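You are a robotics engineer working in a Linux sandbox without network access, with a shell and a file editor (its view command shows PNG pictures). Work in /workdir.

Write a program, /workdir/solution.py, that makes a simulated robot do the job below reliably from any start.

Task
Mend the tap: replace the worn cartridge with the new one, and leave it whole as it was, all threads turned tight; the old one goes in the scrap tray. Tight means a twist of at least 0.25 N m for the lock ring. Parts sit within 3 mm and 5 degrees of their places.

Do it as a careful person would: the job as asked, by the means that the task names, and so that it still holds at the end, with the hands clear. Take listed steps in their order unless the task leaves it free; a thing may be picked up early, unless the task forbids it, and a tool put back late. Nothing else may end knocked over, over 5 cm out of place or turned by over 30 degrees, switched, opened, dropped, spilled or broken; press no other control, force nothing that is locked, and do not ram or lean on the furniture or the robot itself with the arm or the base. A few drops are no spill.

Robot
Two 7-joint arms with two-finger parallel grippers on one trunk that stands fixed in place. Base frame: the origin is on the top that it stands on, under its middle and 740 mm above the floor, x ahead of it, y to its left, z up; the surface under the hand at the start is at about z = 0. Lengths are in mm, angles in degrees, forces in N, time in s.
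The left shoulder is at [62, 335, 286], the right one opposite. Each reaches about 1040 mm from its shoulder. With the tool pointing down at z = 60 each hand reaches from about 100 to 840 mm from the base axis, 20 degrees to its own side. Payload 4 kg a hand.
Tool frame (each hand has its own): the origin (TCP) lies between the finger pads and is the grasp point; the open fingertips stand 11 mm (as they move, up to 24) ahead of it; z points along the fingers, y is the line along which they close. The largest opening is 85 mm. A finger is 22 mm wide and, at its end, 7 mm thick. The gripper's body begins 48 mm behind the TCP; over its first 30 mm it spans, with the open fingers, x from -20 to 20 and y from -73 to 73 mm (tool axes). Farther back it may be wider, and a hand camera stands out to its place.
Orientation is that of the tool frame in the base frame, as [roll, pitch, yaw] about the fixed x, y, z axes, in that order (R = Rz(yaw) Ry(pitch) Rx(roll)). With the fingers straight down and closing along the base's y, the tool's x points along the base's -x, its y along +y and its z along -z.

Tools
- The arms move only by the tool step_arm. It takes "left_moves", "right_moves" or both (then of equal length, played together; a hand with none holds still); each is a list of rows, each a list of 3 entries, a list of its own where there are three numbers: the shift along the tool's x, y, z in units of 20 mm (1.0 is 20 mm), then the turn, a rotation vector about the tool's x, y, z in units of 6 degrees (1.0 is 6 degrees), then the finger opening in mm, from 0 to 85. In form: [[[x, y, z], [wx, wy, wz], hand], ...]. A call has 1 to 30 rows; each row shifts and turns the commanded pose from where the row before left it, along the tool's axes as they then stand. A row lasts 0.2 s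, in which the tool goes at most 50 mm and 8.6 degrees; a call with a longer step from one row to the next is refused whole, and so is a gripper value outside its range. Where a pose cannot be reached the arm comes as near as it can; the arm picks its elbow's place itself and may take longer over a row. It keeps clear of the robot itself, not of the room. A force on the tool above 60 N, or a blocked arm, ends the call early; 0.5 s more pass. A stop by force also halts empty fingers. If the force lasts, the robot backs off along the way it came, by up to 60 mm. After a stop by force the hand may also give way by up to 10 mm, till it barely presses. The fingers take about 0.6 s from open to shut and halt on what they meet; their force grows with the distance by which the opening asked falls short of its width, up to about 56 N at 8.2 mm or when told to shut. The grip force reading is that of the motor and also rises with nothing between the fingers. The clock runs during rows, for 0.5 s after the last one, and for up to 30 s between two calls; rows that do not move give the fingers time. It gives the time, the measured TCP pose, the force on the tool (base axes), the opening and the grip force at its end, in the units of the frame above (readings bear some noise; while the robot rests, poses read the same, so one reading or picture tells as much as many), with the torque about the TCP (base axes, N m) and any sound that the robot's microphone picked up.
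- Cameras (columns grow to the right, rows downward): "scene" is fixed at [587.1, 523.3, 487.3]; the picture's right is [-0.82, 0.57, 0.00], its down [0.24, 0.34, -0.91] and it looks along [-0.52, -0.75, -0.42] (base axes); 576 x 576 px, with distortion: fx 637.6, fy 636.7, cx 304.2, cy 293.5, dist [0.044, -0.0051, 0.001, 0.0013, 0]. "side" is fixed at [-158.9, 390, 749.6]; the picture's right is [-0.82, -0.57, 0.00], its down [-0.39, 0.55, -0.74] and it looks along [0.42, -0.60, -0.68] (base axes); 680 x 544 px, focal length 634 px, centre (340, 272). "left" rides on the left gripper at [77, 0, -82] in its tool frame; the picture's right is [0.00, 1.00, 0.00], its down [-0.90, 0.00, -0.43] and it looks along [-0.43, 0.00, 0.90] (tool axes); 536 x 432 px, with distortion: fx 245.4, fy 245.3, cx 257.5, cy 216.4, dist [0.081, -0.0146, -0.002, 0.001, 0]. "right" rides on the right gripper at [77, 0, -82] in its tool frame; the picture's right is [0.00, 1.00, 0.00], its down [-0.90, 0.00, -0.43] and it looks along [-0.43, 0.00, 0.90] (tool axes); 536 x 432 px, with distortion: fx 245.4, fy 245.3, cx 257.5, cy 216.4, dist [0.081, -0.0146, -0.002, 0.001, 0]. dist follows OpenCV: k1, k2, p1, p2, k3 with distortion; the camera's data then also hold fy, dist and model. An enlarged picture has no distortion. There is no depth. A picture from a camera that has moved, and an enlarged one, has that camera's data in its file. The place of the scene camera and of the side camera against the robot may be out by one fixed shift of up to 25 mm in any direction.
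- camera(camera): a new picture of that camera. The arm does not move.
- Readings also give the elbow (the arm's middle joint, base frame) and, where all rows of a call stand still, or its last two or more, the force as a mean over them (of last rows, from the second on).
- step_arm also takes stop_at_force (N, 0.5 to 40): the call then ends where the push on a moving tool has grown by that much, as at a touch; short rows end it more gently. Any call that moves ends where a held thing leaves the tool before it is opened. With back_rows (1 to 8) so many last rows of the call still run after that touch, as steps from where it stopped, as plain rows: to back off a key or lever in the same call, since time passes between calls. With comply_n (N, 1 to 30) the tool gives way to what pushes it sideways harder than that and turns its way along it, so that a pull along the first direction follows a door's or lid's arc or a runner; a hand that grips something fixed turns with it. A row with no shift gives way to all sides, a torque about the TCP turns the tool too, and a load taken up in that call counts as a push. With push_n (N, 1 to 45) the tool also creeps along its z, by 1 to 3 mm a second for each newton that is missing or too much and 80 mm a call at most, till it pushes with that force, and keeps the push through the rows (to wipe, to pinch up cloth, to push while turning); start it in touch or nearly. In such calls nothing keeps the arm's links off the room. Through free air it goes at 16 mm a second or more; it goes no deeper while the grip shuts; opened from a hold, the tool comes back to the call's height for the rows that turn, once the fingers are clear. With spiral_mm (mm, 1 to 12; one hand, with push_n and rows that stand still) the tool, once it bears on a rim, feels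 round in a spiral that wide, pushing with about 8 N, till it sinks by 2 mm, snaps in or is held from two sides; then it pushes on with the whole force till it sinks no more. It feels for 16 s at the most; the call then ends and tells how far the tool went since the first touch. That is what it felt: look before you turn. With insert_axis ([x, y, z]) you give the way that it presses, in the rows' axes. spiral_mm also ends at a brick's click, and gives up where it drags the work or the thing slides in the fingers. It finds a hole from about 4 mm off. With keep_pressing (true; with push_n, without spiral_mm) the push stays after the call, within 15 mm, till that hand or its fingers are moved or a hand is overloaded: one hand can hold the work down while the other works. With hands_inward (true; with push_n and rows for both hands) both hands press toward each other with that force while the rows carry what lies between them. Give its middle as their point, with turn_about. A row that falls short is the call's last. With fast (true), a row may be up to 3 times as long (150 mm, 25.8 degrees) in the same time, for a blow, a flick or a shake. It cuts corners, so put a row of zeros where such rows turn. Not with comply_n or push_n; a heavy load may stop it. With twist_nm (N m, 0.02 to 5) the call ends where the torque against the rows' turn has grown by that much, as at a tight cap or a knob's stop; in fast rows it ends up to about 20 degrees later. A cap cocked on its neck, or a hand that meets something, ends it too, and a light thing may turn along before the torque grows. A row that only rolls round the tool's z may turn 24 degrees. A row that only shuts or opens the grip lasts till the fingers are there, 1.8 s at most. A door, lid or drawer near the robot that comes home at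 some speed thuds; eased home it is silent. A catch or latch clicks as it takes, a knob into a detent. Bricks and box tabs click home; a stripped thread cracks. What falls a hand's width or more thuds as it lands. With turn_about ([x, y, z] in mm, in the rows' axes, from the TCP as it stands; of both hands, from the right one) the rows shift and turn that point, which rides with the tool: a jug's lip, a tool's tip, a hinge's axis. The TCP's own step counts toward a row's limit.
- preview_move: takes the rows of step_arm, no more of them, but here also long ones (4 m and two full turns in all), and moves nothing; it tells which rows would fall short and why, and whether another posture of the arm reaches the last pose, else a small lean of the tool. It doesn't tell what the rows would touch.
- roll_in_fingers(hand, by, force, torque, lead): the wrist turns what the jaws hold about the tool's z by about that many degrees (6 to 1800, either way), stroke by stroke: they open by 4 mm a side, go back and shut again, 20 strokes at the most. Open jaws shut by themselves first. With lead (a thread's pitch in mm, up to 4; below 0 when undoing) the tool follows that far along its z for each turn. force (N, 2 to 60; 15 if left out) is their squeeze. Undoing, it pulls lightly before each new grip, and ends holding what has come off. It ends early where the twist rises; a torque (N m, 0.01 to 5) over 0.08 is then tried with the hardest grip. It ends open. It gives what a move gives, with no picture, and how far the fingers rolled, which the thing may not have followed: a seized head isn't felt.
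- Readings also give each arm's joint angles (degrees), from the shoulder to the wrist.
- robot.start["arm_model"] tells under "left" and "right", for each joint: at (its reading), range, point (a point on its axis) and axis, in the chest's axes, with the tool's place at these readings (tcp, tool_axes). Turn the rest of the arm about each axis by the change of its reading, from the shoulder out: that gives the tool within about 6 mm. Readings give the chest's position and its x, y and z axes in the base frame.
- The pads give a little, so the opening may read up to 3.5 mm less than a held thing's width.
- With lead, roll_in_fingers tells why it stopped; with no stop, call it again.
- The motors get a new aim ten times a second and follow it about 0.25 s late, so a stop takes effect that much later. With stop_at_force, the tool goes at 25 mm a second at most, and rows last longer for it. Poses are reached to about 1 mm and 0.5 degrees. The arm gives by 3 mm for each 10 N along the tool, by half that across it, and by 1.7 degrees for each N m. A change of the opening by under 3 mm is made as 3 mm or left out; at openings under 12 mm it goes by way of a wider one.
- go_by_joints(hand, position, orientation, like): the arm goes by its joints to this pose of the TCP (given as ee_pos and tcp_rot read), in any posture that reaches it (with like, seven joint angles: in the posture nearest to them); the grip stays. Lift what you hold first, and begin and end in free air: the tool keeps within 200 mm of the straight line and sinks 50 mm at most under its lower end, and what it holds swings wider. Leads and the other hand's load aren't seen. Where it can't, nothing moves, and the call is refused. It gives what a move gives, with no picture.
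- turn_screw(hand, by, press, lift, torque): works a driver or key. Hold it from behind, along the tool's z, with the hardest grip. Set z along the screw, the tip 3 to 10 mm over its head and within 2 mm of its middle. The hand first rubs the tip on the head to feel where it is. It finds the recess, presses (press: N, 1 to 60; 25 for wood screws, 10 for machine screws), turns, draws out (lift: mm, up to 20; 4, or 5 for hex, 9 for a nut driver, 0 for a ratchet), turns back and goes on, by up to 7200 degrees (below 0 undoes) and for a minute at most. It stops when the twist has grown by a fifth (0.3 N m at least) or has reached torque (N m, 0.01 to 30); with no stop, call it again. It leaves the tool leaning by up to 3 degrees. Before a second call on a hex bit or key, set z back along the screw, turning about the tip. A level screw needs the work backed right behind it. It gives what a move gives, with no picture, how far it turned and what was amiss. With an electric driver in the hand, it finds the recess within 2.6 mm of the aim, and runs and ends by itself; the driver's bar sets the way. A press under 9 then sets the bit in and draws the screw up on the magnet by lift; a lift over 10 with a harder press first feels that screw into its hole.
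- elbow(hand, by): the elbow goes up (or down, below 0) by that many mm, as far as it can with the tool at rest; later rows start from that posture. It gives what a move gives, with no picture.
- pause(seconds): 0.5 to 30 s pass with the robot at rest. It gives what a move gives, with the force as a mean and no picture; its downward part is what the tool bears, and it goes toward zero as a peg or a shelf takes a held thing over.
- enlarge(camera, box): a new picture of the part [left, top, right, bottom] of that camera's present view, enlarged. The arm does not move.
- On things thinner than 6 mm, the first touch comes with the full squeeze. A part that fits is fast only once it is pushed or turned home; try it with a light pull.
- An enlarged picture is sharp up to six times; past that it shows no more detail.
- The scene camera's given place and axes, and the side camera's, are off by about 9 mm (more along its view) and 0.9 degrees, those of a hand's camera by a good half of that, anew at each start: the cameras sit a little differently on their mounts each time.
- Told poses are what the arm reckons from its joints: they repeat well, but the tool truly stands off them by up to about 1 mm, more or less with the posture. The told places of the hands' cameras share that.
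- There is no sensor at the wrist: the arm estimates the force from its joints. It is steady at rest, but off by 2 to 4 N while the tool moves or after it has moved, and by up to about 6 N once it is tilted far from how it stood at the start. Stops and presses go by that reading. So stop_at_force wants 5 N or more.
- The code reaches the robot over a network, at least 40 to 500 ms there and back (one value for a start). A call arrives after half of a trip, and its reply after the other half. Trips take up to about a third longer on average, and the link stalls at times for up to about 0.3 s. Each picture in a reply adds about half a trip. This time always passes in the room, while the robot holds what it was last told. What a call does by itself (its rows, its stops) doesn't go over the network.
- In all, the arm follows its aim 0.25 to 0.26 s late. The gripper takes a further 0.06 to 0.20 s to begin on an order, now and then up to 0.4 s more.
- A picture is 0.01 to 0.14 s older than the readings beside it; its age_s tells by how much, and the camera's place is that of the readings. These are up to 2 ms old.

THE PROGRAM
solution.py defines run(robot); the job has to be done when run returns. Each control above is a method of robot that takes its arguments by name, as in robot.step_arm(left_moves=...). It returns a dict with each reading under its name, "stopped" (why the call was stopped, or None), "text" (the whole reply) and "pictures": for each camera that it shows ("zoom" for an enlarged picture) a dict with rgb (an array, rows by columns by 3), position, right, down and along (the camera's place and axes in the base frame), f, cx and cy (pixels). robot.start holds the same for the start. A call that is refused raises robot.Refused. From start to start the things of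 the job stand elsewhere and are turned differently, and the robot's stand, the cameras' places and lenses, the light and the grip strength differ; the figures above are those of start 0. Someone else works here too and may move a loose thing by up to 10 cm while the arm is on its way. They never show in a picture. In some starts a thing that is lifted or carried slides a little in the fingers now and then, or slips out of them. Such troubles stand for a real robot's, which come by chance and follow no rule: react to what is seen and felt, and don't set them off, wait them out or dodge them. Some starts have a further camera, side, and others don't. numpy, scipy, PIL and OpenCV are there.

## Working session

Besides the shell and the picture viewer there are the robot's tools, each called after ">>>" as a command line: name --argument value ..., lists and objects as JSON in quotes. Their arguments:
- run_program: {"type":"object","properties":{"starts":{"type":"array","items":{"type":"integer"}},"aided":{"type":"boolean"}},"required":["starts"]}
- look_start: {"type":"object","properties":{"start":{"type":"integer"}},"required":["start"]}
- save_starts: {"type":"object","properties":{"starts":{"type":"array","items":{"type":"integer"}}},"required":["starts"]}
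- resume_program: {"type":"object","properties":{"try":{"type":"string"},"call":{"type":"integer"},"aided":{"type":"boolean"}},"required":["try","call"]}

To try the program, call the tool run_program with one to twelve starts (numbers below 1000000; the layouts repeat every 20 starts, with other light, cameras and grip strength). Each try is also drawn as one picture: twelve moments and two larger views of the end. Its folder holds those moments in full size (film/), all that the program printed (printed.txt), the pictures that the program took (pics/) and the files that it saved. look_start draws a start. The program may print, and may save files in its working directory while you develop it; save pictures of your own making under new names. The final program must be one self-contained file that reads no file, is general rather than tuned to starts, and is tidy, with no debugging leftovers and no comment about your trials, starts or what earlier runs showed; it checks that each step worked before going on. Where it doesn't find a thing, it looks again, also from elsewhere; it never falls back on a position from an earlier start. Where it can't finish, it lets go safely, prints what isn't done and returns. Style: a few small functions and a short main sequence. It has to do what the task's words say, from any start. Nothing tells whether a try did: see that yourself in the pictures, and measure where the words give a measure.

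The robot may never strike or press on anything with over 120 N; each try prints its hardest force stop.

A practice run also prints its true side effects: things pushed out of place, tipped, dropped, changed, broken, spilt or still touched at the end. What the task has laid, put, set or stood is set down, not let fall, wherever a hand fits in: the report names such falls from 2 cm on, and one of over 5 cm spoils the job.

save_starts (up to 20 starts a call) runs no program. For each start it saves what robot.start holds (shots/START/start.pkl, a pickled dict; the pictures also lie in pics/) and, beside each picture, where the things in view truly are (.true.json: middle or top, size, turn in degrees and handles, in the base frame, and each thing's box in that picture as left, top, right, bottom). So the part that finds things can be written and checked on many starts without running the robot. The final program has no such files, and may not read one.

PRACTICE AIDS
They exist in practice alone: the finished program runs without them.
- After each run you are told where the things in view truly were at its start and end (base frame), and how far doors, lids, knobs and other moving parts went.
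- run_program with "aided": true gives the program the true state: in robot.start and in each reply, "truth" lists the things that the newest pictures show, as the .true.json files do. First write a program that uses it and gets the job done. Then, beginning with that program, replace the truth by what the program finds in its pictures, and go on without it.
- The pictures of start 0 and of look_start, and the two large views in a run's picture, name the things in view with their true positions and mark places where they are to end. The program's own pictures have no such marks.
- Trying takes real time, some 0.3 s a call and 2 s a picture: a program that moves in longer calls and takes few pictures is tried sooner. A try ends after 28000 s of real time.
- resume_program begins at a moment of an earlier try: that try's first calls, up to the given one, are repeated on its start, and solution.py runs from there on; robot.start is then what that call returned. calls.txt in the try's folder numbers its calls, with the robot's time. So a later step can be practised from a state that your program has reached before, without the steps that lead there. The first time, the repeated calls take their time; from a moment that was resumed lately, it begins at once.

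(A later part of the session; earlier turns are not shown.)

```bash
cd /workdir && cat dev/src/$(ls dev/src | tail -1)
```

```text
# ---------------------------------------------------------------- the job

STROKE, PITCH, TIGHT = 230.0, 2.0, 0.65


class Job:
    def __init__(self, robot):
        self.link = Link(robot)
        self.hand, self.helper = Arm(self.link, "right"), Arm(self.link, "left")
        self.hand.other, self.helper.other = self.helper, self.hand
        self.room = Room()
        self.eyes = Eyes(self.hand, self.room, self.travel)
        self.thread, self.steadied = 0.0, False

    def travel(self, goal, arm=None):
        """Takes a hand to a pose in free air; an arm that gets stuck starts afresh from its place of rest."""
        arm = arm or self.hand
        for _ in range(4):
            stops = self.room.route(arm, goal)
            if stops and all(arm.reach(stop) and arm.square() for stop in stops) and arm.reach(goal):
                return
            arm.move(arm.pose.level(HIGH))
            arm.swing(REST[arm.side]) or arm.swing(arm.pose)
        raise Trouble("a place is out of the hand's reach")

    def prepare(self):
        for arm in (self.helper, self.hand):
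            arm.move(arm.pose.raised(50))
            if not arm.swing(REST[arm.side]):
                self.travel(REST[arm.side], arm)
        self.eyes.survey()

    # taking

    def over_tap(self, tool, height):
        """Hovers over a pose at the tap, a little back so that the camera sees its top, and measures the tap."""
        for attempt in range(5):
            before = self.room.at[TAP]
            self.travel((before * tool * standing((-20 if self.hand.grip else 0, 0))).raised(height + 15 * attempt))
            seen = self.eyes.measure_tap()
            if seen and self.room.at[TAP].off(before) < 4:
                return self.room.at[TAP] * tool
            if not seen and attempt % 2:
                self.eyes.search(TAP)
        raise Trouble("the tap cannot be made out")

    def close_on(self, grip, pose):
        """Feels its way down round a part and grips it; tells whether the part is between the fingers."""
        hand = self.hand
        if hand.move(pose, 5, stop_at_force=8):
            hand.settle(pose)
            if hand.clasp(grip):
                return True
        hand.move(pose.backed(70), 15)
        return False

    def take_off(self, part):
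        hand, room = self.hand, self.room
        if part is RING:
            grip = grip_on(part, hand.outward(Pose(room.at[TAP].p, downward(0))) - STROKE / 2 - room.at[TAP].yaw)
        else:
            grip = max((grip_on(part, turn) for turn in part.turns), key=lambda g: min(room.leeway_at_tap(hand, g), 20))
        hand.opening = grip.opening
        for _ in range(4):
            pose = self.over_tap(standing((0, 0), part.front, part.seat) * grip.tool, 75)
            if not self.close_on(grip, pose):
                continue
            if self.unscrew(pose) if part is RING else self.pull(26 if part is WORN else 3):
                room.fitted.remove(part)
                hand.move(pose.raised(155 - part.seat if part is not WORN else 52), 10)
                return
            self.steady()
        raise Trouble(f"the {part.name} does not come off")

    def pull(self, stroke):
        """Pulls the gripped part up till it has come `stroke` and hangs free; gives up before the tap lifts."""
        hand, start, idle = self.hand, self.hand.pose, self.hand.lift
        while True:
            hand.nudge(1.0 if hand.z - start.p[2] < 2 else 2.5)
            risen, force = hand.z - start.p[2], idle - hand.lift
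            if risen > stroke and force < 8:
                return True
            if force > (45 if self.steadied else 21) or risen > stroke + (10 if self.steadied else 3):
                hand.touch(start.p[2] - 3, force)
                return False

    def steady(self):
        """Has the left hand press the tap's plate down, while the right one waits aside."""
        helper, pose = self.helper, self.room.steadying(self.helper)
        self.let_go()
        if self.steadied:
            return
        self.travel(REST["right"])
        helper.opening, self.steadied = 0, True
        self.travel(pose.raised(110), helper)
        helper.move(pose.raised(20), 15)
        idle = helper.lift
        helper.touch(pose.p[2] - 8)
        for _ in range(8):
            if helper.lift - idle < 18:
                helper.nudge(-1.5)

    def release_tap(self):
        if self.steadied:
            self.travel(REST["right"])
            self.helper.move(self.helper.pose.raised(110), 15)
            self.travel(REST["left"], self.helper)
            self.steadied = False

    def shove(self, part):
        """Pushes a part out of a place that is too tight for the open hand."""
        hand, (start, end) = self.hand, self.room.shove(self.hand, part)
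        hand.opening = 0
        self.travel(start.backed(75))
        if hand.move(start, 5, stop_at_force=8):
            hand.move(end, 5, stop_at_force=8)
        hand.move(hand.pose.backed(70), 15)
        hand.opening = 85.0

    def pick_up(self, part):
        """Lifts a loose part. It looks for it again if that fails, and tries another grip if it has not moved."""
        hand, room, unmoved = self.hand, self.room, False
        for _ in range(8):
            place = room.at[part]
            grip = room.grasp(hand, part, place)
            if grip is None:
                self.shove(part)
            else:
                hand.opening = grip.opening
                with suppress(Trouble):
                    self.travel((place * grip.tool).backed(75))
                    if (self.eyes.measure(part) or unmoved) and self.close_on(grip, room.at[part] * grip.tool):
                        del room.at[part], room.tried[:]
                        hand.move(room.way_up(hand), 5)
                        hand.move(hand.pose.raised(25), 10)
                        return
            self.eyes.search(part)
            unmoved = np.linalg.norm(part.middle(room.at[part]) - part.middle(place)) < 6
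            if unmoved and grip:
                room.tried.append(place * grip.tool)
        raise Trouble(f"the {part.name} cannot be picked up")

    # screwing

    def regrip(self, pose):
        self.hand.jaws(RING.width + 12)
        self.hand.move(pose, 10)
        self.hand.settle(pose, 0.8)
        if not self.hand.clasp(grip_on(RING, 0)):
            raise Trouble("the fingers missed the lock ring")

    def turn(self, angle, rate, torque):
        """Screws in (undoes below 0), following the thread; gives the angle turned and whether it got stiff."""
        hand, before = self.hand, self.hand.pose.yaw
        n = int(np.ceil(abs(angle) / rate))
        stopped = hand.play([hand.row([0, 0, PITCH * angle / 360 / n], [0, 0, angle / n])] * n, twist_nm=torque)
        return (np.sign(angle) * (before - hand.pose.yaw) + 45) % 360 - 45, bool(stopped)

    def unscrew(self, start):
        """Undoes the ring stroke by stroke, under a light pull that frees it at the thread's end."""
        hand, turned = self.hand, 0.0
        for stroke in range(12):
            self.thread = turned
            if stroke:
                self.regrip(start.raised(PITCH * turned / 360))
                hand.nudge(2.0)
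            else:
                turned += self.turn(-10, 2, 1.5)[0]
            turned += self.turn(-STROKE + 10 * (stroke == 0), 12, 1.0)[0]
            z = hand.z
            if z - start.p[2] > 4.5:
                hand.nudge(3)
                if hand.z - z > 1.5:
                    return True
                hand.nudge(-3)
        raise Trouble("the lock ring does not come off")

    def tighten(self, home):
        """Screws the ring down, slowly towards the thread's end, till the wrist feels that it is tight."""
        hand, turned = self.hand, 0.0
        for stroke in range(12):
            self.regrip(home.raised(6 - PITCH * turned / 360))
            hand.nudge(-0.5 if stroke else -2.0)
            angle, stiff = self.turn(STROKE, 12 if turned + STROKE < self.thread + 30 else 4, 0.35)
            turned += angle
            for _ in range(16 * stiff):
                hand.play([hand.row(turn=[0, 0, 1.5])])
                if hand.read("torque")[2] > TIGHT:
                    if turned < self.thread - 180:
                        raise Trouble("the lock ring binds before it is home")
                    return
        raise Trouble("the lock ring does not get tight")

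    # putting

    def let_go(self):
        self.hand.jaws(min(self.hand.read("opening") + 26, 85))
        self.hand.move(self.hand.pose.backed(75), 20)

    def set_down(self, place, early):
        """Lowers the part till it stands, lets go and looks that it stays; False if it touches too `early`."""
        hand, part = self.hand, self.hand.grip.part
        pose = place * hand.grip.tool
        hand.move(pose.raised(15), 20)
        if not hand.touch(pose.p[2] - 30) or hand.z > pose.p[2] + early:
            hand.move(pose.raised(75), 20)
            return False
        self.let_go()
        self.room.at[part] = place
        if not self.eyes.measure(part):
            self.eyes.search(part)
        return True

    def park(self):
        """Sets the part in the hand down on a free patch of the table."""
        part = self.hand.grip.part
        for early in (11, 11, 20):
            place = self.room.spot(self.hand, self.eyes.free)
            self.travel((place * self.hand.grip.tool).raised(45))
            self.eyes.measure_grip()
            if self.set_down(place, early):
                return True
            self.room.at[Thing(f"something at {place.p}", part.blocks)] = place
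        raise Trouble(f"the {part.name} cannot be set down")

    def shift_grip(self):
        """Sets the part down so that it can be taken afresh."""
        part = self.hand.grip.part
        self.park()
        self.eyes.search(part)
        return False

    def scrap(self):
        """Stands the worn cartridge in the tray, or sets it down for a better grip and says False."""
        hand, room = self.hand, self.room
        if hand.grip.width != WORN.width:
            return self.shift_grip()
        for early in (11, 11, 11, 20, 20):
            place = room.in_tray(hand)
            self.travel((place * hand.grip.tool).raised(75))
            self.eyes.measure_grip()
            if self.eyes.measure(TRAY) and self.set_down(place, early):
                return room.scrapped()
            self.eyes.search(TRAY)
        raise Trouble("the worn cartridge cannot be put into the tray")

    def lower_into_tap(self, part):
        """Lines the part up over the tap and lowers it; gives the tool's pose with it home, None if it sticks."""
        hand, room = self.hand, self.room
        front = part.front
        if part is RING:
            start = hand.outward(Pose(room.at[TAP].p, downward(0))) + STROKE / 2
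            front = start - room.at[TAP].yaw - hand.grip.tool.yaw
        seat = standing((0, 0), front, part.seat)
        clear = (114 if part is NEW else 145) - part.seat
        self.over_tap(seat * hand.grip.tool, clear + 55)
        self.eyes.measure_grip()
        pose = room.at[TAP] * seat * hand.grip.tool
        hand.move(pose.raised(clear + 15), 15)
        hand.move(pose.raised(clear), 8)
        hand.settle(pose.raised(clear), 0.5)
        rest = pose.p[2] + {RING: 6, NEW: 22}.get(part, 1.5)
        hand.touch(rest - 6)
        if hand.z > rest + 3.5:
            hand.play([hand.row()] * 3, push_n=8, spiral_mm=3)
            hand.touch(rest - 6)
        if hand.z < rest + 3.5:
            rot = pose.rot if part is NEW else downward(pose.yaw)
            return fingertips(room.seat(part).apply(part.tips * UP), rot, part.width)
        hand.move(pose.raised(clear + 15), 10)
        return None

    def press(self, part, home):
        """Presses the dome or the lever home with the fingertips, till it snaps."""
        hand = self.hand
        gap, top = (30.0, 24.5) if part is DOME else (0.0, 26.5)
        tips = fingertips(self.room.seat(part).apply(top * UP), home.rot, gap)
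        hand.jaws(hand.grip.opening)
        hand.move(tips.raised(18), 20)
        hand.jaws(gap)
        idle = hand.lift
        hand.touch(tips.p[2] - 4)
        snapped = self.link.heard("snap")
        while not snapped and hand.lift - idle < 50 and hand.z > tips.p[2] - 6:
            hand.nudge(-1.2)
            snapped = self.link.heard("snap")
        hand.move(tips.raised(50), 20)
        if not snapped:
            raise Trouble(f"the {part.name} does not snap home")

    def push_in(self, home):
        """Pushes the cartridge down its bore, at last with the fingertips on its neck, where they tell its depth."""
        hand = self.hand
        hand.touch(home.p[2] - 12, 25)
        hand.jaws(NEW.width + 4)
        for force in (25, 40, 40):
            hand.touch(home.p[2] - 20, force)
            if hand.z < home.p[2] + 1:
                return
        raise Trouble("the new cartridge does not go home")

    def fit(self):
        """Builds the part in the hand into the tap, or sets it down for a better grip and says False."""
        part = self.hand.grip.part
        self.link.heard("snap")
        home = self.hand.grip.direct and (self.lower_into_tap(part) or self.lower_into_tap(part))
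        if not home:
            return self.shift_grip()
        self.room.fitted.append(part)
        if part in (DOME, LEVER):
            self.press(part, home)
        else:
            self.tighten(home) if part is RING else self.push_in(home)
            self.let_go()
        return True

    def retrieve(self, part):
        """Finds out where a part has fallen."""
        if part in self.room.fitted:
            self.room.fitted.remove(part)
        self.room.at[part] = standing(self.hand.pose.p)
        self.hand.opening = 85.0
        self.hand.move(self.hand.pose.level(max(self.hand.z, 260)))
        self.release_tap()
        self.eyes.search(part)

    def bring(self, part, put):
        """Takes a part and puts it where it belongs, fetching it again if it slips out on the way."""
        for _ in range(12):
            try:
                if part in self.room.fitted:
                    self.take_off(part)
                elif put == self.scrap and self.room.scrapped() or put == self.park and self.room.lies_clear(part):
                    return None
                else:
                    self.pick_up(part)
                if put():
                    return self.release_tap()
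            except Dropped as mishap:
                print(mishap)
                self.retrieve(part)
        raise Trouble(f"the {part.name} cannot be brought to its place")

    def withdraw(self):
        """Sets down whatever is still held and takes the hands clear."""
        hand = self.hand
        with suppress(Trouble, Dropped, self.link.robot.Refused):
            if hand.grip and hand.grip.part not in self.room.fitted:
                hand.move(hand.pose.raised(60), 10, stop_at_force=15)
                self.park()
        with suppress(Dropped):
            if hand.grip:
                hand.touch(0)
        hand.jaws(85)
        hand.move(hand.pose.level(max(hand.z, 320)), 25)
        with suppress(Trouble):
            self.release_tap()


def run(robot):
    job = Job(robot)
    steps = [(LEVER, job.park), (DOME, job.park), (RING, job.park), (WORN, job.scrap),
             (NEW, job.fit), (RING, job.fit), (DOME, job.fit), (LEVER, job.fit)]
    try:
        job.prepare()
        while steps:
            job.bring(*steps[0])
            del steps[0]
    except (Trouble, robot.Refused) as trouble:
        print(f"Stopped: {trouble}. Not done: " + ", ".join(f"{put.__name__} the {part.name}" for part, put in steps))
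    job.withdraw()
```

```bash
cd /workdir && cat dev/src/10_head.py dev/src/12_shapes.py dev/src/15_things.py
```

```text
"""Mends a mixer tap: takes it apart, scraps the worn cartridge and rebuilds it round the new one.

The right hand does the work and finds everything with its own camera. The left hand holds
the tap down when a pull would lift it. Lengths are in mm, angles in degrees, forces in N.
"""
import itertools
from contextlib import suppress
from copy import copy
from dataclasses import dataclass, replace

import cv2
import numpy as np
from scipy.spatial.transform import Rotation as Rot

UP = np.array([0.0, 0.0, 1.0])


class Trouble(Exception):
    """A step that could not be done."""


class Dropped(Exception):
    """The part in the hand has slipped out."""


def wrap(angle):
    return (angle + 180.0) % 360.0 - 180.0


def heading(angle):
    return np.array([np.cos(np.radians(angle)), np.sin(np.radians(angle))])


def bearing(v):
    return float(np.degrees(np.arctan2(v[1], v[0])))


def at(xy, z):
    return np.array([xy[0], xy[1], z], float)


def spin(yaw):
    return Rot.from_euler("z", yaw, degrees=True)


@dataclass(frozen=True)
class Pose:
    """A frame: of a tool, of a camera or of a thing, whose origin is the middle of its foot."""
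    p: np.ndarray
    rot: Rot

    def __mul__(self, other):
        return Pose(self.p + self.rot.apply(other.p), self.rot * other.rot)

    def inverse(self):
        return Pose(-self.rot.inv().apply(self.p), self.rot.inv())

    def apply(self, points):
        return self.p + self.rot.apply(points)

    def raised(self, by):
        return Pose(self.p + by * UP, self.rot)

    def level(self, z):
        return Pose(at(self.p, z), self.rot)

    def backed(self, by):
        return Pose(self.apply(-by * UP), self.rot)

    def off(self, other):
        """How far two poses are apart, a degree counting as a millimetre."""
        return max(np.linalg.norm(self.p - other.p), np.degrees((self.rot.inv() * other.rot).magnitude()))

    @property
    def yaw(self):
        return bearing(self.rot.apply([1, 0, 0]))


def standing(xy, yaw=0.0, z=0.0):
    return Pose(at(xy, z), spin(yaw))


def tilt_of(rot):
    return np.degrees(np.arccos(np.clip(rot.apply(UP)[2], -1, 1)))


def levelled(pose):
    """A measured pose that is all but upright, or all but on the table, made exactly so."""
    return pose if tilt_of(pose.rot) > 7 else standing(pose.p, pose.yaw, pose.p[2] * (pose.p[2] > 8))


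def downward(yaw, lean=0.0, sideways=0.0):
    """Fingers down and the camera on the side `yaw`, to which the wrist leans by `lean`."""
    return spin(yaw) * Rot.from_euler("xy", [180 + sideways, lean], degrees=True)


def yaw_and_tilt(rot):
    back = -rot.apply(UP)
    axis = np.cross(UP, back)
    tilt = axis / max(np.linalg.norm(axis), 1e-9) * np.arccos(np.clip(back[2], -1, 1))
    return bearing((Rot.from_rotvec(-tilt) * rot).apply([1, 0, 0])), tilt


# ---------------------------------------------------------------- shapes

class Solid:
    """A closed profile of (out, up) points swept round a rectangle, or round a point for a turned part.

    `half` gives the rectangle's half sides, `slope` its rise along x, `step` the spacing of edge points.
    """

    def __init__(self, profile, colour=None, half=(0, 0), middle=(0, 0), slope=0.0, step=2.0):
        profile = np.array(profile, float)
        self.colour, self.half, self.slope = colour, np.array(half), slope
        self.origin, self.axes = at(middle, profile[:, 1].min() - 1), np.eye(3)
        profile[:, 1] -= self.origin[2]
        width, height = profile.max(axis=0)
        section = np.zeros((int(4 * height) + 8, int(4 * width) + 8), np.uint8)
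        cv2.fillPoly(section, [np.rint(4 * profile).astype(np.int32)], 1)
        self.section = cv2.erode(section, np.ones((3, 3))) > 0
        self.edges = self.edge_points(profile, step)
        size = self.half + width
        trial = self.placed(np.random.default_rng(0).uniform([*-size, 0], [*size, height], (600, 3)))
        self.flesh = trial[self.holds(trial)][:40 if colour else 0]

    def placed(self, points):
        return self.origin + points + self.slope * points[..., :1] * UP

    def moved(self, pose):
        other = copy(self)
        other.origin, other.axes = pose.apply(self.origin), pose.rot.as_matrix() @ self.axes
        other.flesh, other.edges = pose.apply(self.flesh), self.edges @ pose.rot.as_matrix().T
        other.edges[:, 0] += pose.p
        return other

    def holds(self, points):
        x, y, z = np.moveaxis((points - self.origin) @ self.axes, -1, 0)
        out = np.hypot(np.maximum(np.abs(x) - self.half[0], 0), np.maximum(np.abs(y) - self.half[1], 0))
        rows, columns = self.section.shape
        return self.section[np.clip(4 * (z - self.slope * x) + 0.5, 0, rows - 1).astype(int),
                            np.minimum(4 * out + 0.5, columns - 1).astype(int)]

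    def edge_points(self, profile, step):
        """Points on the edges of its faces: place, direction and the normals of the two faces that meet there."""
        n = 13 if profile[:, 0].max() > 2 else 3
        angles = np.concatenate([np.linspace(a, a + 90, n) for a in range(0, 360, 90)])
        corners = np.repeat([[1, 1], [-1, 1], [-1, -1], [1, -1]], n, axis=0) * self.half
        flat = corners + profile[:, None, :1] * heading(angles).T
        grid = self.placed(np.dstack([flat, np.repeat(profile[:, 1:], 4 * n, axis=1)]))
        run = np.roll(profile, -1, axis=0) - profile
        outward = heading((angles + np.r_[angles[1:], 360]) / 2).T
        normals = np.dstack([run[:, None, 1:] * outward, np.repeat(-run[:, :1], 4 * n, axis=1)])
        normals[..., 0] -= self.slope * normals[..., 2]
        normals /= np.linalg.norm(normals, axis=-1, keepdims=True)
        edges = np.vstack([np.stack([grid, np.roll(grid, -1, way) - grid, normals, np.roll(normals, 1, 1 - way)], 2)
                           [profile[:, 0] > 0] for way in (1, 0)]).reshape(-1, 4, 3)
        length = np.linalg.norm(edges[:, 1], axis=1)
        ends = np.cumsum(length)
        marks = np.arange(step / 2, ends[-1], step)
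        i = np.searchsorted(ends, marks)
        points = edges[i]
        points[:, 1] /= length[i, None]
        points[:, 0] += points[:, 1] * (marks - ends[i] + length[i])[:, None]
        return points


def outline(shape, eye, most=2000):
    """The edge points of some solids that show from `eye`, each with the normal of the plane through edge and eye."""
    edges = np.vstack([solid.edges for solid in shape])
    facing = np.einsum("ij,ikj->ik", eye - edges[:, 0], edges[:, 2:]) > 0
    sharp = np.einsum("ij,ij->i", edges[:, 2], edges[:, 3]) < 0.85
    edges = edges[(facing[:, 0] != facing[:, 1]) | (sharp & facing[:, 0])]
    rays = (eye - edges[:, 0]) / np.linalg.norm(eye - edges[:, 0], axis=1, keepdims=True)
    normals = np.cross(edges[:, 1], rays)
    ends = np.cumsum(np.linalg.norm(normals, axis=1))
    even = np.searchsorted(ends, np.linspace(0.01, ends[-1] - 0.01, min(most, int(ends[-1]))))
    way = edges[even, :1] + rays[even, None] * np.r_[0.8, 1.6, 3, 5, 8:40:4, 40:160:10][:, None]
    shown = even[~np.any([solid.holds(way).any(axis=1) for solid in shape], axis=0)]
    return edges[shown, 0], normals[shown]


def post(radius, bottom, top):
    return [(0, bottom), (radius, bottom), (radius, top), (0, top)]


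# ---------------------------------------------------------------- the things

def turned(roll=0.0, pitch=0.0, step=15):
    return tuple(Rot.from_euler("xyz", [roll, pitch, yaw], degrees=True) for yaw in range(0, 360, step))


@dataclass(frozen=True, eq=False)
class Thing:
    """Its origin is the middle of its foot; its x axis points to the spout, the handle or the rib.

    `blocks` enclose it; each is x, y, half length, half width, rounding, bottom, top.
    `shape` is what it looks like, `rests` are the ways in which it can lie, `waist` is the height of its middle
    and `extent` is how far from there a picture has to reach.
    """
    name: str
    blocks: tuple
    shape: tuple = ()
    rests: tuple = turned()
    waist: float = 15.0
    extent: float = 90.0

    def middle(self, pose):
        return pose.apply(self.waist * UP)

    def resting(self, xy, rot):
        """Its pose on the table with its middle over a point."""
        lowest = min(rot.apply(solid.edges[:, 0])[:, 2].min() for solid in self.shape)
        return Pose(at(xy - rot.apply(self.waist * UP)[:2], -lowest if tilt_of(rot) > 1 else 0), rot)

    def floor(self, pose):
        """The height of what it lies on."""
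        return max(pose.p[2] - self.resting(pose.p[:2], pose.rot).p[2], 0)


@dataclass(frozen=True, eq=False)
class Part(Thing):
    width: float = 0.0      # between the fingers
    tips: float = 0.0       # height of the fingertips over its foot when it is held
    seat: float = 0.0       # height of its foot in the tap
    front: float = 0.0      # direction of its x axis in the tap
    turns: tuple = ()       # sides on which the camera may be when it is held
    spans: tuple = ()       # where to grip it when it has toppled: x, height, width, lines along which to close
    recovers: float = 50.0  # tilt from which it drops back on its foot


ANY_AXIS = tuple(rot for tilt in range(0, 181, 15) for rot in turned(0, tilt, int(16 / (heading(tilt)[1] + 0.01))))
ANY_SIDE = tuple(range(0, 360, 30))
ROUND_RESTS = turned(step=360) + turned(180, step=360) + turned(90)
RADIAL, ACROSS, AXIAL = turned(), turned(step=180), turned(90, step=360) + turned(-90, step=360)


def cartridge(name, colour):
    return Part(name, ((0, 0, 0, 0, 20, 0, 21), (0, 0, 0, 0, 20, 21, 42), (0, 0, 0, 0, 12, 42, 71)),
                (Solid([(0, 1), (17.35, 1), (17.5, 40.2), (16.7, 41), (0, 41)], colour),
                 Solid([(0, 41), (12, 41), (12, 54.2), (11.2, 55), (0, 55)]),
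                 Solid(post(0.8, 55, 70.7), half=(3.65, 3.65), step=1),
                 Solid(post(0.6, 4, 39), half=(1.5, 2.6), middle=(17.9, 0), step=0.7)),
                turned() + turned(0, 90), waist=30, extent=55, width=10, tips=56.5, seat=70, front=-90,
                turns=(0, 90, 270, 180), spans=((0, 24, 36, RADIAL), (0, 36, 70, AXIAL)), recovers=12)


TRUNK = Thing("trunk", ((0, 0, 0, 0, 57, 0, 50), (-22, 0, 92, 24, 10, 0, 118),
                        (60, 330, 0, 0, 52, 0, 330), (60, -330, 0, 0, 52, 0, 330),
                        *((-0.27 * (z - 110), 0, 0, 0, 24, z - 25, z + 25) for z in range(135, 800, 50))))
TAP = Thing("tap", ((5, 0, 77, 54, 0, 0, 18), (0, 0, 0, 0, 30, 0, 110), (64, 0, 64, 17, 0, 45, 92)),
            (Solid([(0, 0), (1.5, 0), (1.5, 16.5), (0.01, 18), (0, 18)], "grey", (75.5, 52.5), (5, 0), step=4),
             Solid([(0, 18), (31, 18), (31, 20.7), (28, 21.7), (28, 97.8), (22, 99.3), (22, 110.6), (18.7, 110.6),
                    (18.7, 70), (0, 70)]),
             Solid(post(1, 62, 79.5), half=(47.5, 14.3), middle=(73.5, 0), slope=0.21, step=4)), turned(step=12))
WALLS = Thing("walls round the tap's bench, and what is kept in its corners",
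              ((600, 0, 100, 900, 0, 0, 1200), (0, 960, 900, 100, 0, 0, 1200),
               (440, 560, 70, 90, 0, 0, 80), (440, -560, 70, 90, 0, 0, 80)))
UNDER_SPOUT = Thing("space under the spout", ((76, 0, 50, 16, 0, 0, 50),))
TRAY = Thing("scrap tray", ((51, 0, 4, 55, 0, 0, 30), (-51, 0, 4, 55, 0, 0, 30),
                            (0, 51, 55, 4, 0, 0, 30), (0, -51, 55, 4, 0, 0, 30)),
             (Solid([(0, 0), (10, 0), (10, 29), (7, 29), (7, 4), (0, 4)], "red", (45, 40), step=4),), turned()[:12])
LEAFLET = Thing("leaflet", tuple((0.28 * z, 0, 97 - 0.28 * z, 211, 0, z, z + 22) for z in range(0, 264, 22)),
                (Solid(post(1, 130, 134), "grey", (75, 209.5), (-20.5, 0), slope=1.73, step=12),),
                tuple(spin(yaw) for yaw in range(-42, 43, 6)))
LEVER = Part("lever", ((0, 0, 0, 0, 24, 0, 27), *((x, 0, 0, 0, 14, 15, 38) for x in (35, 57, 79))),
             (Solid([(0, 1), (24, 1), (24, 18), (21, 25.2), (0, 25.2)], "grey"),
              Solid(post(1, 24, 29.4), "grey", (36, 8.55), (53.7, 0), slope=0.13),
              *(Solid(post(2.65, 24.5, 25.8), middle=(9, y), step=1) for y in (4, -4))),
             turned() + turned(180, -8) + turned(90, 12) + turned(-90, 12),
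             waist=12, width=48, tips=2.0, seat=125, turns=(180, 210, 150), recovers=53,
             spans=((0, 11, 48, RADIAL), (0, 13, 25, AXIAL), (60, 31, 19, ACROSS), (60, 28, 6, AXIAL)))
DOME = Part("dome", ((0, 0, 0, 0, 28, 0, 24),),
            (Solid([(26, -0.9), (28, -0.9), (28, 12), (27.3, 20.2), (24.8, 22.3), (21, 23.7), (13.9, 24.3),
                    (13.9, 19.3), (26, 18.3)], "grey"),),
            ROUND_RESTS, waist=12, extent=55, width=56, tips=3.0, seat=98, turns=ANY_SIDE, spans=((0, 10, 56, RADIAL),))
RING = Part("lock ring", ((0, 0, 0, 0, 25, 0, 15),),
            (Solid([(22, -0.5), (25.15, -0.5), (25.15, 13.6), (24.5, 15), (13.3, 15), (13.3, 11), (22, 11)], "brass"),),
            ROUND_RESTS, waist=7, extent=55, width=50, tips=2.0, seat=100, turns=ANY_SIDE, spans=((0, 7, 50, RADIAL),))
NEW, WORN = cartridge("new cartridge", "blue"), cartridge("worn cartridge", "tan")


def gaps(balls, thing, pose):
    """How far each ball (x, y, z, radius) is from a thing."""
    b = np.array(thing.blocks, float)[:, None, :]
    local = pose.inverse().apply(balls[:, :3])
    flat = np.linalg.norm(np.maximum(np.abs(local[:, :2] - b[..., :2]) - b[..., 2:4], 0), axis=-1) - b[..., 4]
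    high = np.maximum(b[..., 5] - local[:, 2], local[:, 2] - b[..., 6])
    return np.hypot(np.maximum(flat, 0), np.maximum(high, 0)).min(axis=0) - balls[:, 3]


def part_balls(part, pose):
    b = np.array(part.blocks, float)
    return np.c_[pose.apply(np.c_[b[:, :2], b[:, 5:].mean(axis=1)]), np.hypot(b[:, 4], (b[:, 6] - b[:, 5]) / 2)]


def apart(balls, others):
    return (np.linalg.norm(balls[:, None, :3] - others[:, :3], axis=-1) - balls[:, 3:] - others[:, 3]).min()
```

```bash
cd /workdir && cat dev/src/20_arm.py dev/src/35_room.py
```

```text
# ---------------------------------------------------------------- the arms

UPPER_ARM, FOREARM, HAND_LENGTH = 421.0, 314.5, 309.5


def tip_ahead(opening):
    """How far the fingertips stand ahead of the TCP."""
    return np.sqrt(57.0 ** 2 - (opening / 2 - 6) ** 2) - 33.0


def slant_of(rot):
    """The sine of the slope of the line along which the fingers close."""
    return abs(rot.apply([0, 1, 0])[2])


def fingertips(point, rot, opening):
    """The tool's pose that has the lowest corner of the fingertips level with a point."""
    corner = 11 * abs(rot.apply([1, 0, 0])[2])
    return Pose(point + corner * UP, rot).backed(tip_ahead(opening))


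def hand_balls(pose, opening):
    """The hand as balls: rows of x, y, z, radius."""
    w, tip = opening / 2, tip_ahead(opening)
    side = [(x, w + 4, tip - z, 6) for x in (-6, 6) for z in (6, 16)]
    side += [(0, w + 11, tip - 36, 16), (0, w / 2 + 32, tip - 56, 20), (0, w / 4 + 42, -62, 21), (52, 25, -150, 27)]
    middle = [(0, 0, -70, 30), (0, 0, -100, 42), (0, 0, -135, 47), (0, 0, -175, 49), (0, 0, -220, 50),
              (0, 0, -265, 52), (0, 0, -310, 58), (81, 0, -92, 22), (55, 0, -108, 16)]
    balls = np.array(side + [(x, -y, z, r) for x, y, z, r in side] + middle, float)
    return np.c_[pose.apply(balls[:, :3]), balls[:, 3]]


def over_table(balls):
    """The height over the table of all but the fingertips."""
    return (balls[:, 2] - balls[:, 3])[balls[:, 3] > 6].min()


@dataclass(frozen=True)
class Grip:
    """A way to hold a part: the tool's pose in the part's frame, and the width between the fingers.

    `direct` says that the part can be built into the tap with this grip.
    """
    part: Part
    tool: Pose
    width: float
    direct: bool = False

    @property
    def opening(self):
        return min(self.width + 24.0, 85.0)


class Link:
    """The robot, its newest reading and the sounds heard since they were last asked for."""

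    def __init__(self, robot):
        self.robot, self.reading, self.sounds = robot, robot.start, ""

    def call(self, name, **arguments):
        self.reading = getattr(self.robot, name)(**arguments)
        self.sounds += " " + str(self.reading.get("heard", ""))
        return self.reading

    def heard(self, sound):
        sounds, self.sounds = self.sounds, ""
        return sound in sounds


class Arm:
    """One arm, moved in the base frame. `grip` is how it holds a part, or None; `other` is the other arm."""

    def __init__(self, link, side):
        self.link, self.side = link, side
        self.sign = 1 if side == "right" else -1
        self.shoulder = np.array([60.0, -330.0 * self.sign, 286.0])
        self.opening, self.grip, self.other = 85.0, None, None

    def read(self, name):
        return np.array(self.link.reading[f"{self.side}_{name}"], float)

    @property
    def pose(self):
        return Pose(self.read("ee_pos"), Rot.from_euler("xyz", self.read("tcp_rot"), degrees=True))

    @property
    def z(self):
        return self.read("ee_pos")[2]

    @property
    def lift(self):
        """The upward force on the tool."""
        return self.read("wrist_force")[2]

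    def balls(self, pose):
        if self.grip is None:
            return hand_balls(pose, self.opening)
        return np.r_[hand_balls(pose, self.grip.width), part_balls(self.grip.part, pose * self.grip.tool.inverse())]

    def body(self):
        """The whole arm as balls, as it stands."""
        joints = [self.shoulder, self.read("elbow"), self.pose.backed(HAND_LENGTH).p]
        links = np.vstack([np.linspace(a, b, 8) for a, b in zip(joints, joints[1:])])
        return np.r_[hand_balls(self.pose, self.read("opening")), np.c_[links, np.full(len(links), 55)]]

    def apart(self, balls):
        """How far some balls are from the other arm."""
        return apart(balls, self.other.body())

    def outward(self, pose):
        return bearing(pose.backed(HAND_LENGTH).p - self.shoulder)

    def posture(self, pose, twist=160):
        """Joint angles with the elbow up, or None where the pose is not comfortably in reach."""
        wrist = pose.backed(HAND_LENGTH).p - self.shoulder
        d = np.linalg.norm(wrist)
        if not 253 < d < 715 or np.hypot(*wrist[:2]) < 90 or abs(bearing(wrist)) > 150:
            return None
        bend = np.degrees(np.arccos((d * d - UPPER_ARM ** 2 - FOREARM ** 2) / (2 * UPPER_ARM * FOREARM)))
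        rise = np.degrees(np.arccos(wrist[2] / d) - np.arcsin(FOREARM * np.sin(np.radians(bend)) / d))
        forearm = Rot.from_euler("ZY", [bearing(wrist), rise + bend], degrees=True)
        m = (forearm.inv() * pose.rot * spin(180)).as_matrix()
        swivel = (bearing(m[:2, 2]) + 90) % 180 - 90
        nod = np.degrees(np.arctan2(m[:2, 2] @ heading(swivel), m[2, 2]))
        both = np.degrees(np.arctan2(m[1, 0] - m[0, 1], m[0, 0] + m[1, 1]))
        if abs(nod) > 110 or abs(both) > twist:
            return None
        s = self.sign
        return [s * bearing(wrist), rise, 0.0, bend, -s * swivel, nod, -s * wrap(both - swivel)]

    def line(self, start, end, step=40.0):
        """Poses on the straight way between two poses, turning the way round that the wrist allows."""
        (yaw0, tilt0), (yaw1, tilt1) = yaw_and_tilt(start.rot), yaw_and_tilt(end.rot)
        turn = wrap(yaw1 - yaw0)
        if abs(turn) > 15 or np.hypot(*(end.p - start.p)[:2]) > 150:
            out0, out1 = self.outward(start), self.outward(end)
            twist = self.sign * self.read("joint angles")[6]
            turn = wrap(out1 - out0) + wrap(yaw1 - out1) - (twist + wrap(yaw0 - out0 - twist))
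        angle = np.hypot(turn, np.degrees(np.linalg.norm(tilt1 - tilt0)))
        n = int(np.ceil(max(np.linalg.norm(end.p - start.p) / step, angle / 6.5, 1)))
        return [Pose(start.p + t * (end.p - start.p),
                     Rot.from_rotvec(tilt0 + t * (tilt1 - tilt0)) * downward(yaw0 + t * turn))
                for t in np.linspace(0, 1, n + 1)]

    def row(self, shift=(0, 0, 0), turn=(0, 0, 0)):
        return [[float(v) / 20 for v in shift], [float(v) / 6 for v in turn], 0.0 if self.grip else float(self.opening)]

    def check_grip(self):
        if self.grip and self.read("opening") < max(self.grip.width - 6, self.grip.width / 2):
            part, self.grip = self.grip.part, None
            raise Dropped(f"the {part.name} slipped out of the fingers")

    def play(self, rows, **options):
        """Runs rows; gives the reason if they were stopped."""
        for i in range(0, len(rows), 30):
            stopped = self.link.call("step_arm", **{f"{self.side}_moves": rows[i:i + 30]}, **options)["stopped"]
            self.check_grip()
            if stopped:
                return stopped
        return None

    def move(self, pose, step=40.0, **options):
        """Goes straight to a pose; tells whether nothing stopped it."""
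        for _ in range(3):
            way = self.line(self.pose, pose, step)
            steps = [a.inverse() * b for a, b in zip(way, way[1:])]
            stopped = self.play([self.row(s.p, s.rot.as_rotvec(degrees=True)) for s in steps], **options)
            if not stopped or "left the tool" not in stopped:
                break
        return not stopped

    def settle(self, pose, within=0.6):
        for _ in range(4):
            if self.pose.off(pose) > within:
                self.move(pose, 10)

    def nudge(self, up):
        """Shifts the commanded pose up or down, which keeps whatever force the arm already exerts."""
        self.play([self.row(self.pose.rot.inv().apply(up * UP))])

    def touch(self, z, force=6.0):
        """Sinks until something is felt; False if it reached z untouched."""
        return not self.move(self.pose.level(z), 3, stop_at_force=force)

    def jaws(self, opening):
        self.grip, self.opening = None, opening
        self.play([self.row()])

    def clasp(self, grip):
        """Shuts the fingers; tells whether they hold something of the right width."""
        self.jaws(0)
        if abs(self.read("opening") - grip.width) < 3.5:
            self.grip = grip
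        else:
            self.jaws(grip.opening)
        return self.grip is not None

    def reach(self, pose):
        """Moves through free air, or back if it meets something; tells whether the arm got there."""
        start = self.pose
        if start.off(pose) > 1.5 and not self.move(pose):
            self.move(start)
            raise Trouble("the hand met something on its way")
        return self.pose.off(pose) < 5

    def swing(self, pose):
        """Goes by the joints, in free air, into the posture with the elbow up; False if it is refused."""
        like = self.posture(pose, 180)
        if like is None:
            return False
        try:
            self.link.call("go_by_joints", hand=self.side, position=pose.p.tolist(), like=[float(v) for v in like],
                           orientation=pose.rot.as_euler("xyz", degrees=True).tolist())
        except self.link.robot.Refused:
            return False
        self.check_grip()
        return True

    def square(self):
        """Brings the elbow back over the hand, from where turns of the wrist make it wander."""
        if abs(self.read("joint angles")[2]) > 20:
            self.swing(self.pose.raised(20))
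        return True


# ---------------------------------------------------------------- planning

HIGH = 440.0
REST = {"left": Pose(np.array([320.0, 560.0, 400.0]), downward(130)),
        "right": Pose(np.array([480.0, -400.0, 400.0]), downward(0))}


def grip_on(part, turn, lean=0.0):
    """The grip on an upright part with the camera on a given side."""
    return Grip(part, fingertips(part.tips * UP, downward(turn, lean), part.width), part.width)


def grips_across(part, place):
    """The grips from above on a part that has toppled."""
    for x, height, width, lines in part.spans:
        for line, lean in itertools.product(lines, range(-175, 180, 7)):
            rot = place.rot * line * downward(0, lean)
            if tilt_of(rot) > 112 and slant_of(rot) < 0.3:
                tips = place.apply([x, 0, height]) + rot.apply(9 * UP)
                tips[2] = max(tips[2] - 8, part.floor(place) + 3 + (width / 2 + 15) * slant_of(rot))
                yield Grip(part, place.inverse() * fingertips(tips, rot, width), width)


def righted(grip):
    """The most upright way in which a hand with this grip can set the part down so that it does not fall back."""
    part, rests = grip.part, np.array([tilt_of(rot) for rot in grip.part.rests])

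    def fault(rot):
        tilt = tilt_of(rot)
        return round(tilt if tilt < part.recovers else 60 + tilt / 6 + 2 * np.abs(rests - tilt).min())

    def gentle(rot):
        place = levelled(part.resting(np.zeros(2), rot))
        fall = (part_balls(part, place) - part_balls(part, standing((0, 0))))[:, 2].max()
        return fall < 22 and over_table(hand_balls(place * grip.tool, 85)) > 6

    leans = sorted(itertools.product(range(-62, 63, 2), (0, 20, -20, 30, -30, 40, -40)), key=np.linalg.norm)
    ways = sorted((downward(0, *lean) * grip.tool.rot.inv() for lean in leans), key=fault)
    return next(filter(gentle, ways), downward(0) * grip.tool.rot.inv())


class Room:
    """Where the things are, and where that leaves room for a hand."""

    def __init__(self):
        self.at = {TRUNK: standing((0, 0))}
        self.fitted = [WORN, RING, DOME, LEVER]
        self.tried = []

    def seat(self, part):
        return self.at[TAP] * standing((0, 0), part.front, part.seat)

    def shape(self, thing):
        """What a thing looks like at present."""
        fitted = self.fitted if thing is TAP else []
        return thing.shape + tuple(s.moved(standing((0, 0), p.front, p.seat)) for p in fitted for s in p.shape)

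    def things(self):
        return {**self.at, **{part: self.seat(part) for part in self.fitted if TAP in self.at}}

    def gaps(self, balls, but=()):
        return np.min([gaps(balls, thing, pose) for thing, pose in self.things().items() if thing not in but], axis=0)

    def leeway(self, arm, pose, opening, but=()):
        """The hand's clearance at a pose and on its way there from behind and above; -inf out of reach."""
        way = [pose, pose.backed(70), pose.backed(70).raised(60)]
        if any(arm.posture(q) is None for q in way) or any(pose.off(q) < 15 for q in self.tried):
            return -np.inf
        balls = np.vstack([hand_balls(q, opening) for q in way + [way[-1].raised(70)]])
        return min(self.gaps(balls, but).min(), 4 * over_table(balls), np.inf if TAP in but else arm.apart(balls) - 10)

    def leeway_at_tap(self, arm, grip):
        return self.leeway(arm, self.seat(grip.part) * grip.tool, grip.opening, [TAP, grip.part, *self.fitted])

    def grasp_upright(self, arm, part, place, leans):
        """The best grip from above on a part that stands, if there is any."""
        rated = []
        for turn, lean in itertools.product(part.turns, leans):
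            grip = grip_on(part, turn, lean)
            leeway = self.leeway(arm, place * grip.tool, grip.opening, [part])
            if leeway > 2:
                direct = abs(lean) <= (0 if part is RING else 30) and self.leeway_at_tap(arm, grip) > 10
                score = 3 * min(leeway, 15) - abs(lean) + 20 * direct - part.turns.index(turn) / 9
                rated.append((score, replace(grip, direct=direct)))
        return max(rated, key=lambda pair: pair[0], default=(0, None))[1]

    def grasp_toppled(self, arm, part, place):
        """The grip with which a part can best be set upright, if there is any."""
        rated = []
        for grip in grips_across(part, place):
            pose = place * grip.tool
            leeway = min(self.leeway(arm, pose, grip.opening, [part]),
                         4 * gaps(hand_balls(pose, grip.opening), part, place).min() + 16)
            if leeway > 2:
                rot = righted(grip)
                ease = min(tilt_of(pose.rot), tilt_of(rot * grip.tool.rot)) / 2 - 100 * slant_of(pose.rot)
                rated.append((3 * min(leeway, 15) + ease - 40 * (grip.width < 20) - tilt_of(rot), grip))
        return max(rated, key=lambda pair: pair[0], default=(0, None))[1]

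    def grasp(self, arm, part, place):
        upright = tilt_of(place.rot) < 20 and self.grasp_upright(arm, part, place, range(-40, 41, 10))
        return upright or self.grasp_toppled(arm, part, place)

    def shove(self, arm, part):
        """Where the shut fingers begin and end a push that gets a part out of a tight place."""
        place, rated = self.at[part], []
        middle = at(part.middle(place), part.floor(place) + 7)
        for way, run_up, yaw, lean in itertools.product(ANY_SIDE, (48, 70), ANY_SIDE, (0, 25, -25, 45)):
            step = at(heading(way), 0)
            poses = [fingertips(middle + by * step, downward(yaw, lean), 0) for by in (-run_up, -20, 10, 40)]
            room = [self.gaps(part_balls(part, place) + np.r_[by * step, 0], [part]).min() for by in (0, 30, 70)]
            leeway = self.leeway(arm, poses[0], 0)
            if leeway > -3:
                leeway = min(leeway, 2, *(self.leeway(arm, q, 0, [part]) for q in poses[1:]))
            if leeway > -3:
                gain = room[2] + 3 * min(room[1] - room[0], 0)
                rated.append((gain + 20 * leeway - abs(lean) / 5, poses[0], poses[-1]))
        if not rated:
            raise Trouble(f"the fingers cannot get at the {part.name}")
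        return max(rated, key=lambda entry: entry[0])[1:]

    def handy(self, arm, part, place):
        """Whether a part can be taken from a place straight to the tap, or else be set more upright."""
        if tilt_of(place.rot) > part.recovers:
            grip = self.grasp_toppled(arm, part, place)
            return grip and tilt_of(righted(grip)) < max(tilt_of(place.rot) - 45, part.recovers)
        place, grips = standing(place.p, place.yaw), (grip_on(part, turn) for turn in part.turns)
        return any(min(self.leeway(arm, place * g.tool, g.opening), self.leeway_at_tap(arm, g)) > 20 for g in grips)

    def spots(self, arm, free):
        """The places where the hand can set its part down on bare table, those near the tap first."""
        grip, part, rot = arm.grip, arm.grip.part, righted(arm.grip)
        points = np.array(list(itertools.product(range(100, 620, 20), range(-640, int(self.at[TAP].p[1]), 20))), float)
        balls = np.c_[points, np.full(len(points), 20), np.zeros(len(points))]
        reach, space = np.linalg.norm(points - arm.shoulder[:2], axis=1), self.gaps(balls)
        cost = np.linalg.norm(points - self.at[TAP].p[:2], axis=1) + np.maximum(340 - reach, 0) / 2
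        cost += 2 * np.maximum(170 - gaps(balls, LEAFLET, self.at[LEAFLET]), 0) + 1000 * (space < 80)
        yaw = self.seat(part).yaw - yaw_and_tilt(rot * downward(0))[0]
        for xy in points[[i for i in np.argsort(cost) if space[i] > 60 and 270 < reach[i] < 600]]:
            for turn in (0, 30, -30, 60, -60, 90, -90, 135, -135, 180):
                place = levelled(part.resting(xy, spin(yaw + turn) * rot))
                body = part_balls(part, place)
                if self.gaps(body).min() > 40 and free(body) and self.leeway(arm, place * grip.tool, grip.opening) > 20:
                    yield place

    def spot(self, arm, free):
        """A free place for the part in the hand, if possible one where it is easy to take again."""
        part, places = arm.grip.part, list(itertools.islice(self.spots(arm, free), 40))
        if not places:
            raise Trouble(f"no free place for the {part.name}")
        return next((place for place in places if self.handy(arm, part, place)), places[0])

    def in_tray(self, arm):
        """The best place in the tray for the part in the hand."""
        grip, tray, rot = arm.grip, self.at[TRAY], righted(arm.grip)
        places = [tray * levelled(grip.part.resting(xy, spin(yaw) * rot)).raised(4) for yaw in range(0, 360, 30)
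                  for xy in [np.zeros(2), *(22 * heading(a) for a in range(0, 360, 45))]]
        return max(places, key=lambda q: min(self.leeway(arm, q * grip.tool, grip.opening, [TRAY]), 30)
                   - np.linalg.norm(grip.part.middle(q)[:2] - tray.p[:2]) / 10)

    def way_up(self, arm):
        """The nearest pose from which the part in the hand can be lifted without catching under the spout."""
        poses = (Pose(arm.pose.p + shift, arm.pose.rot) for shift in sorted(grid(105, 10, (6,)), key=np.linalg.norm))
        return next(q for q in poses if gaps(arm.balls(q), UNDER_SPOUT, self.at[TAP]).min() > 0)

    def lies_clear(self, part):
        return self.gaps(part_balls(part, self.at[part]), [part]).min() > 30

    def scrapped(self):
        return WORN in self.at and np.abs(self.at[TRAY].inverse().apply(WORN.middle(self.at[WORN]))).max() < 40

    def clearance(self, arm, pose):
        balls = arm.balls(pose)
        return min(self.gaps(balls).min(), arm.apart(balls), (balls[:, 2] - balls[:, 3]).min() + 10)

    def route(self, arm, goal):
        """The stops on a clear way, if any, to above a pose: up or down, then across, with a detour if need be."""
        start, top = arm.pose, max(arm.z, goal.p[2])
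        turning_points = [start.p, goal.p, *(arm.shoulder + at(330 * heading(a * arm.sign), 0) for a in (0, 35, -35))]
        detours = [[]] + [[Pose(p, rot)] for p in turning_points for rot in (goal.rot, start.rot)]
        heights = np.r_[top:max(top, HIGH) + 25:25, top - 25:min(arm.z, goal.p[2]):-25]
        margins = (20, 20), (5, 5), (self.clearance(arm, start) - 3, 5)
        for (first, later), detour, z in itertools.product(margins, detours, heights):
            corners = [q.level(z) for q in (start, *detour, goal)]
            legs = [arm.line(a, b, 25) for a, b in zip(corners, corners[1:])]
            way = [q for leg in legs for q in leg]
            way += [end.level(h) for end in (start, goal) for h in np.arange(z, end.p[2], 25)]
            if all(arm.posture(q, 180) for q in way) and all(
                    self.clearance(arm, q) > min(first + np.hypot(*(q.p - start.p)[:2]) / 3, later) for q in way):
                return [corners[0], *(q for leg in legs for q in leg[:0:-16][::-1])]
        return []

    def stations(self, arm, point):
        """Poses from which the hand's camera looks down on a point, each from another side."""
        out = arm.outward(Pose(point, downward(0)))
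        for turn in (-90, 90, 0, 150, -150, 45, -45):
            poses = [Pose(at(point[:2] - pull * heading(out), z), downward(out + turn)) * standing((40, 0))
                     for z, pull in ((300, 0), (300, 60), (260, 130), (330, -70))]
            yield from itertools.islice((q for q in poses if arm.posture(q) and self.clearance(arm, q) > 30), 1)

    def steadying(self, arm):
        """Where the idle hand can press on the tap's plate with its shut fingers, beside the other one."""
        others = np.vstack([arm.other.body(), *(hand_balls(arm.other.pose.raised(by), 85) for by in (0, 40, 80))])

        def rate(x, y, yaw, lean):
            pose = fingertips(self.at[TAP].apply([x, y, 18]), downward(yaw, lean), 0)
            way = [pose.raised(by) for by in (0, 50, 100, 170, 240)]
            if any(arm.posture(q) is None for q in way):
                return -np.inf, pose
            balls = np.vstack([hand_balls(q, 0) for q in way])
            clear = min(self.gaps(balls[balls[:, 2] > 36]).min() + 8, apart(hand_balls(pose, 0), others), 22)
            return clear - abs(wrap(yaw - bearing(arm.shoulder - pose.p))) / 20, pose

        points = [(x, side * y) for x, y in ((58, 42), (25, 45)) for side in (1, -1)]
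        score, pose = max((rate(x, y, yaw, lean) for x, y in points for yaw in range(0, 360, 15)
                           for lean in (20, 30, 40)), key=lambda j: j[0])
        if score < 3:
            raise Trouble("no room to hold the tap down")
        return pose
```

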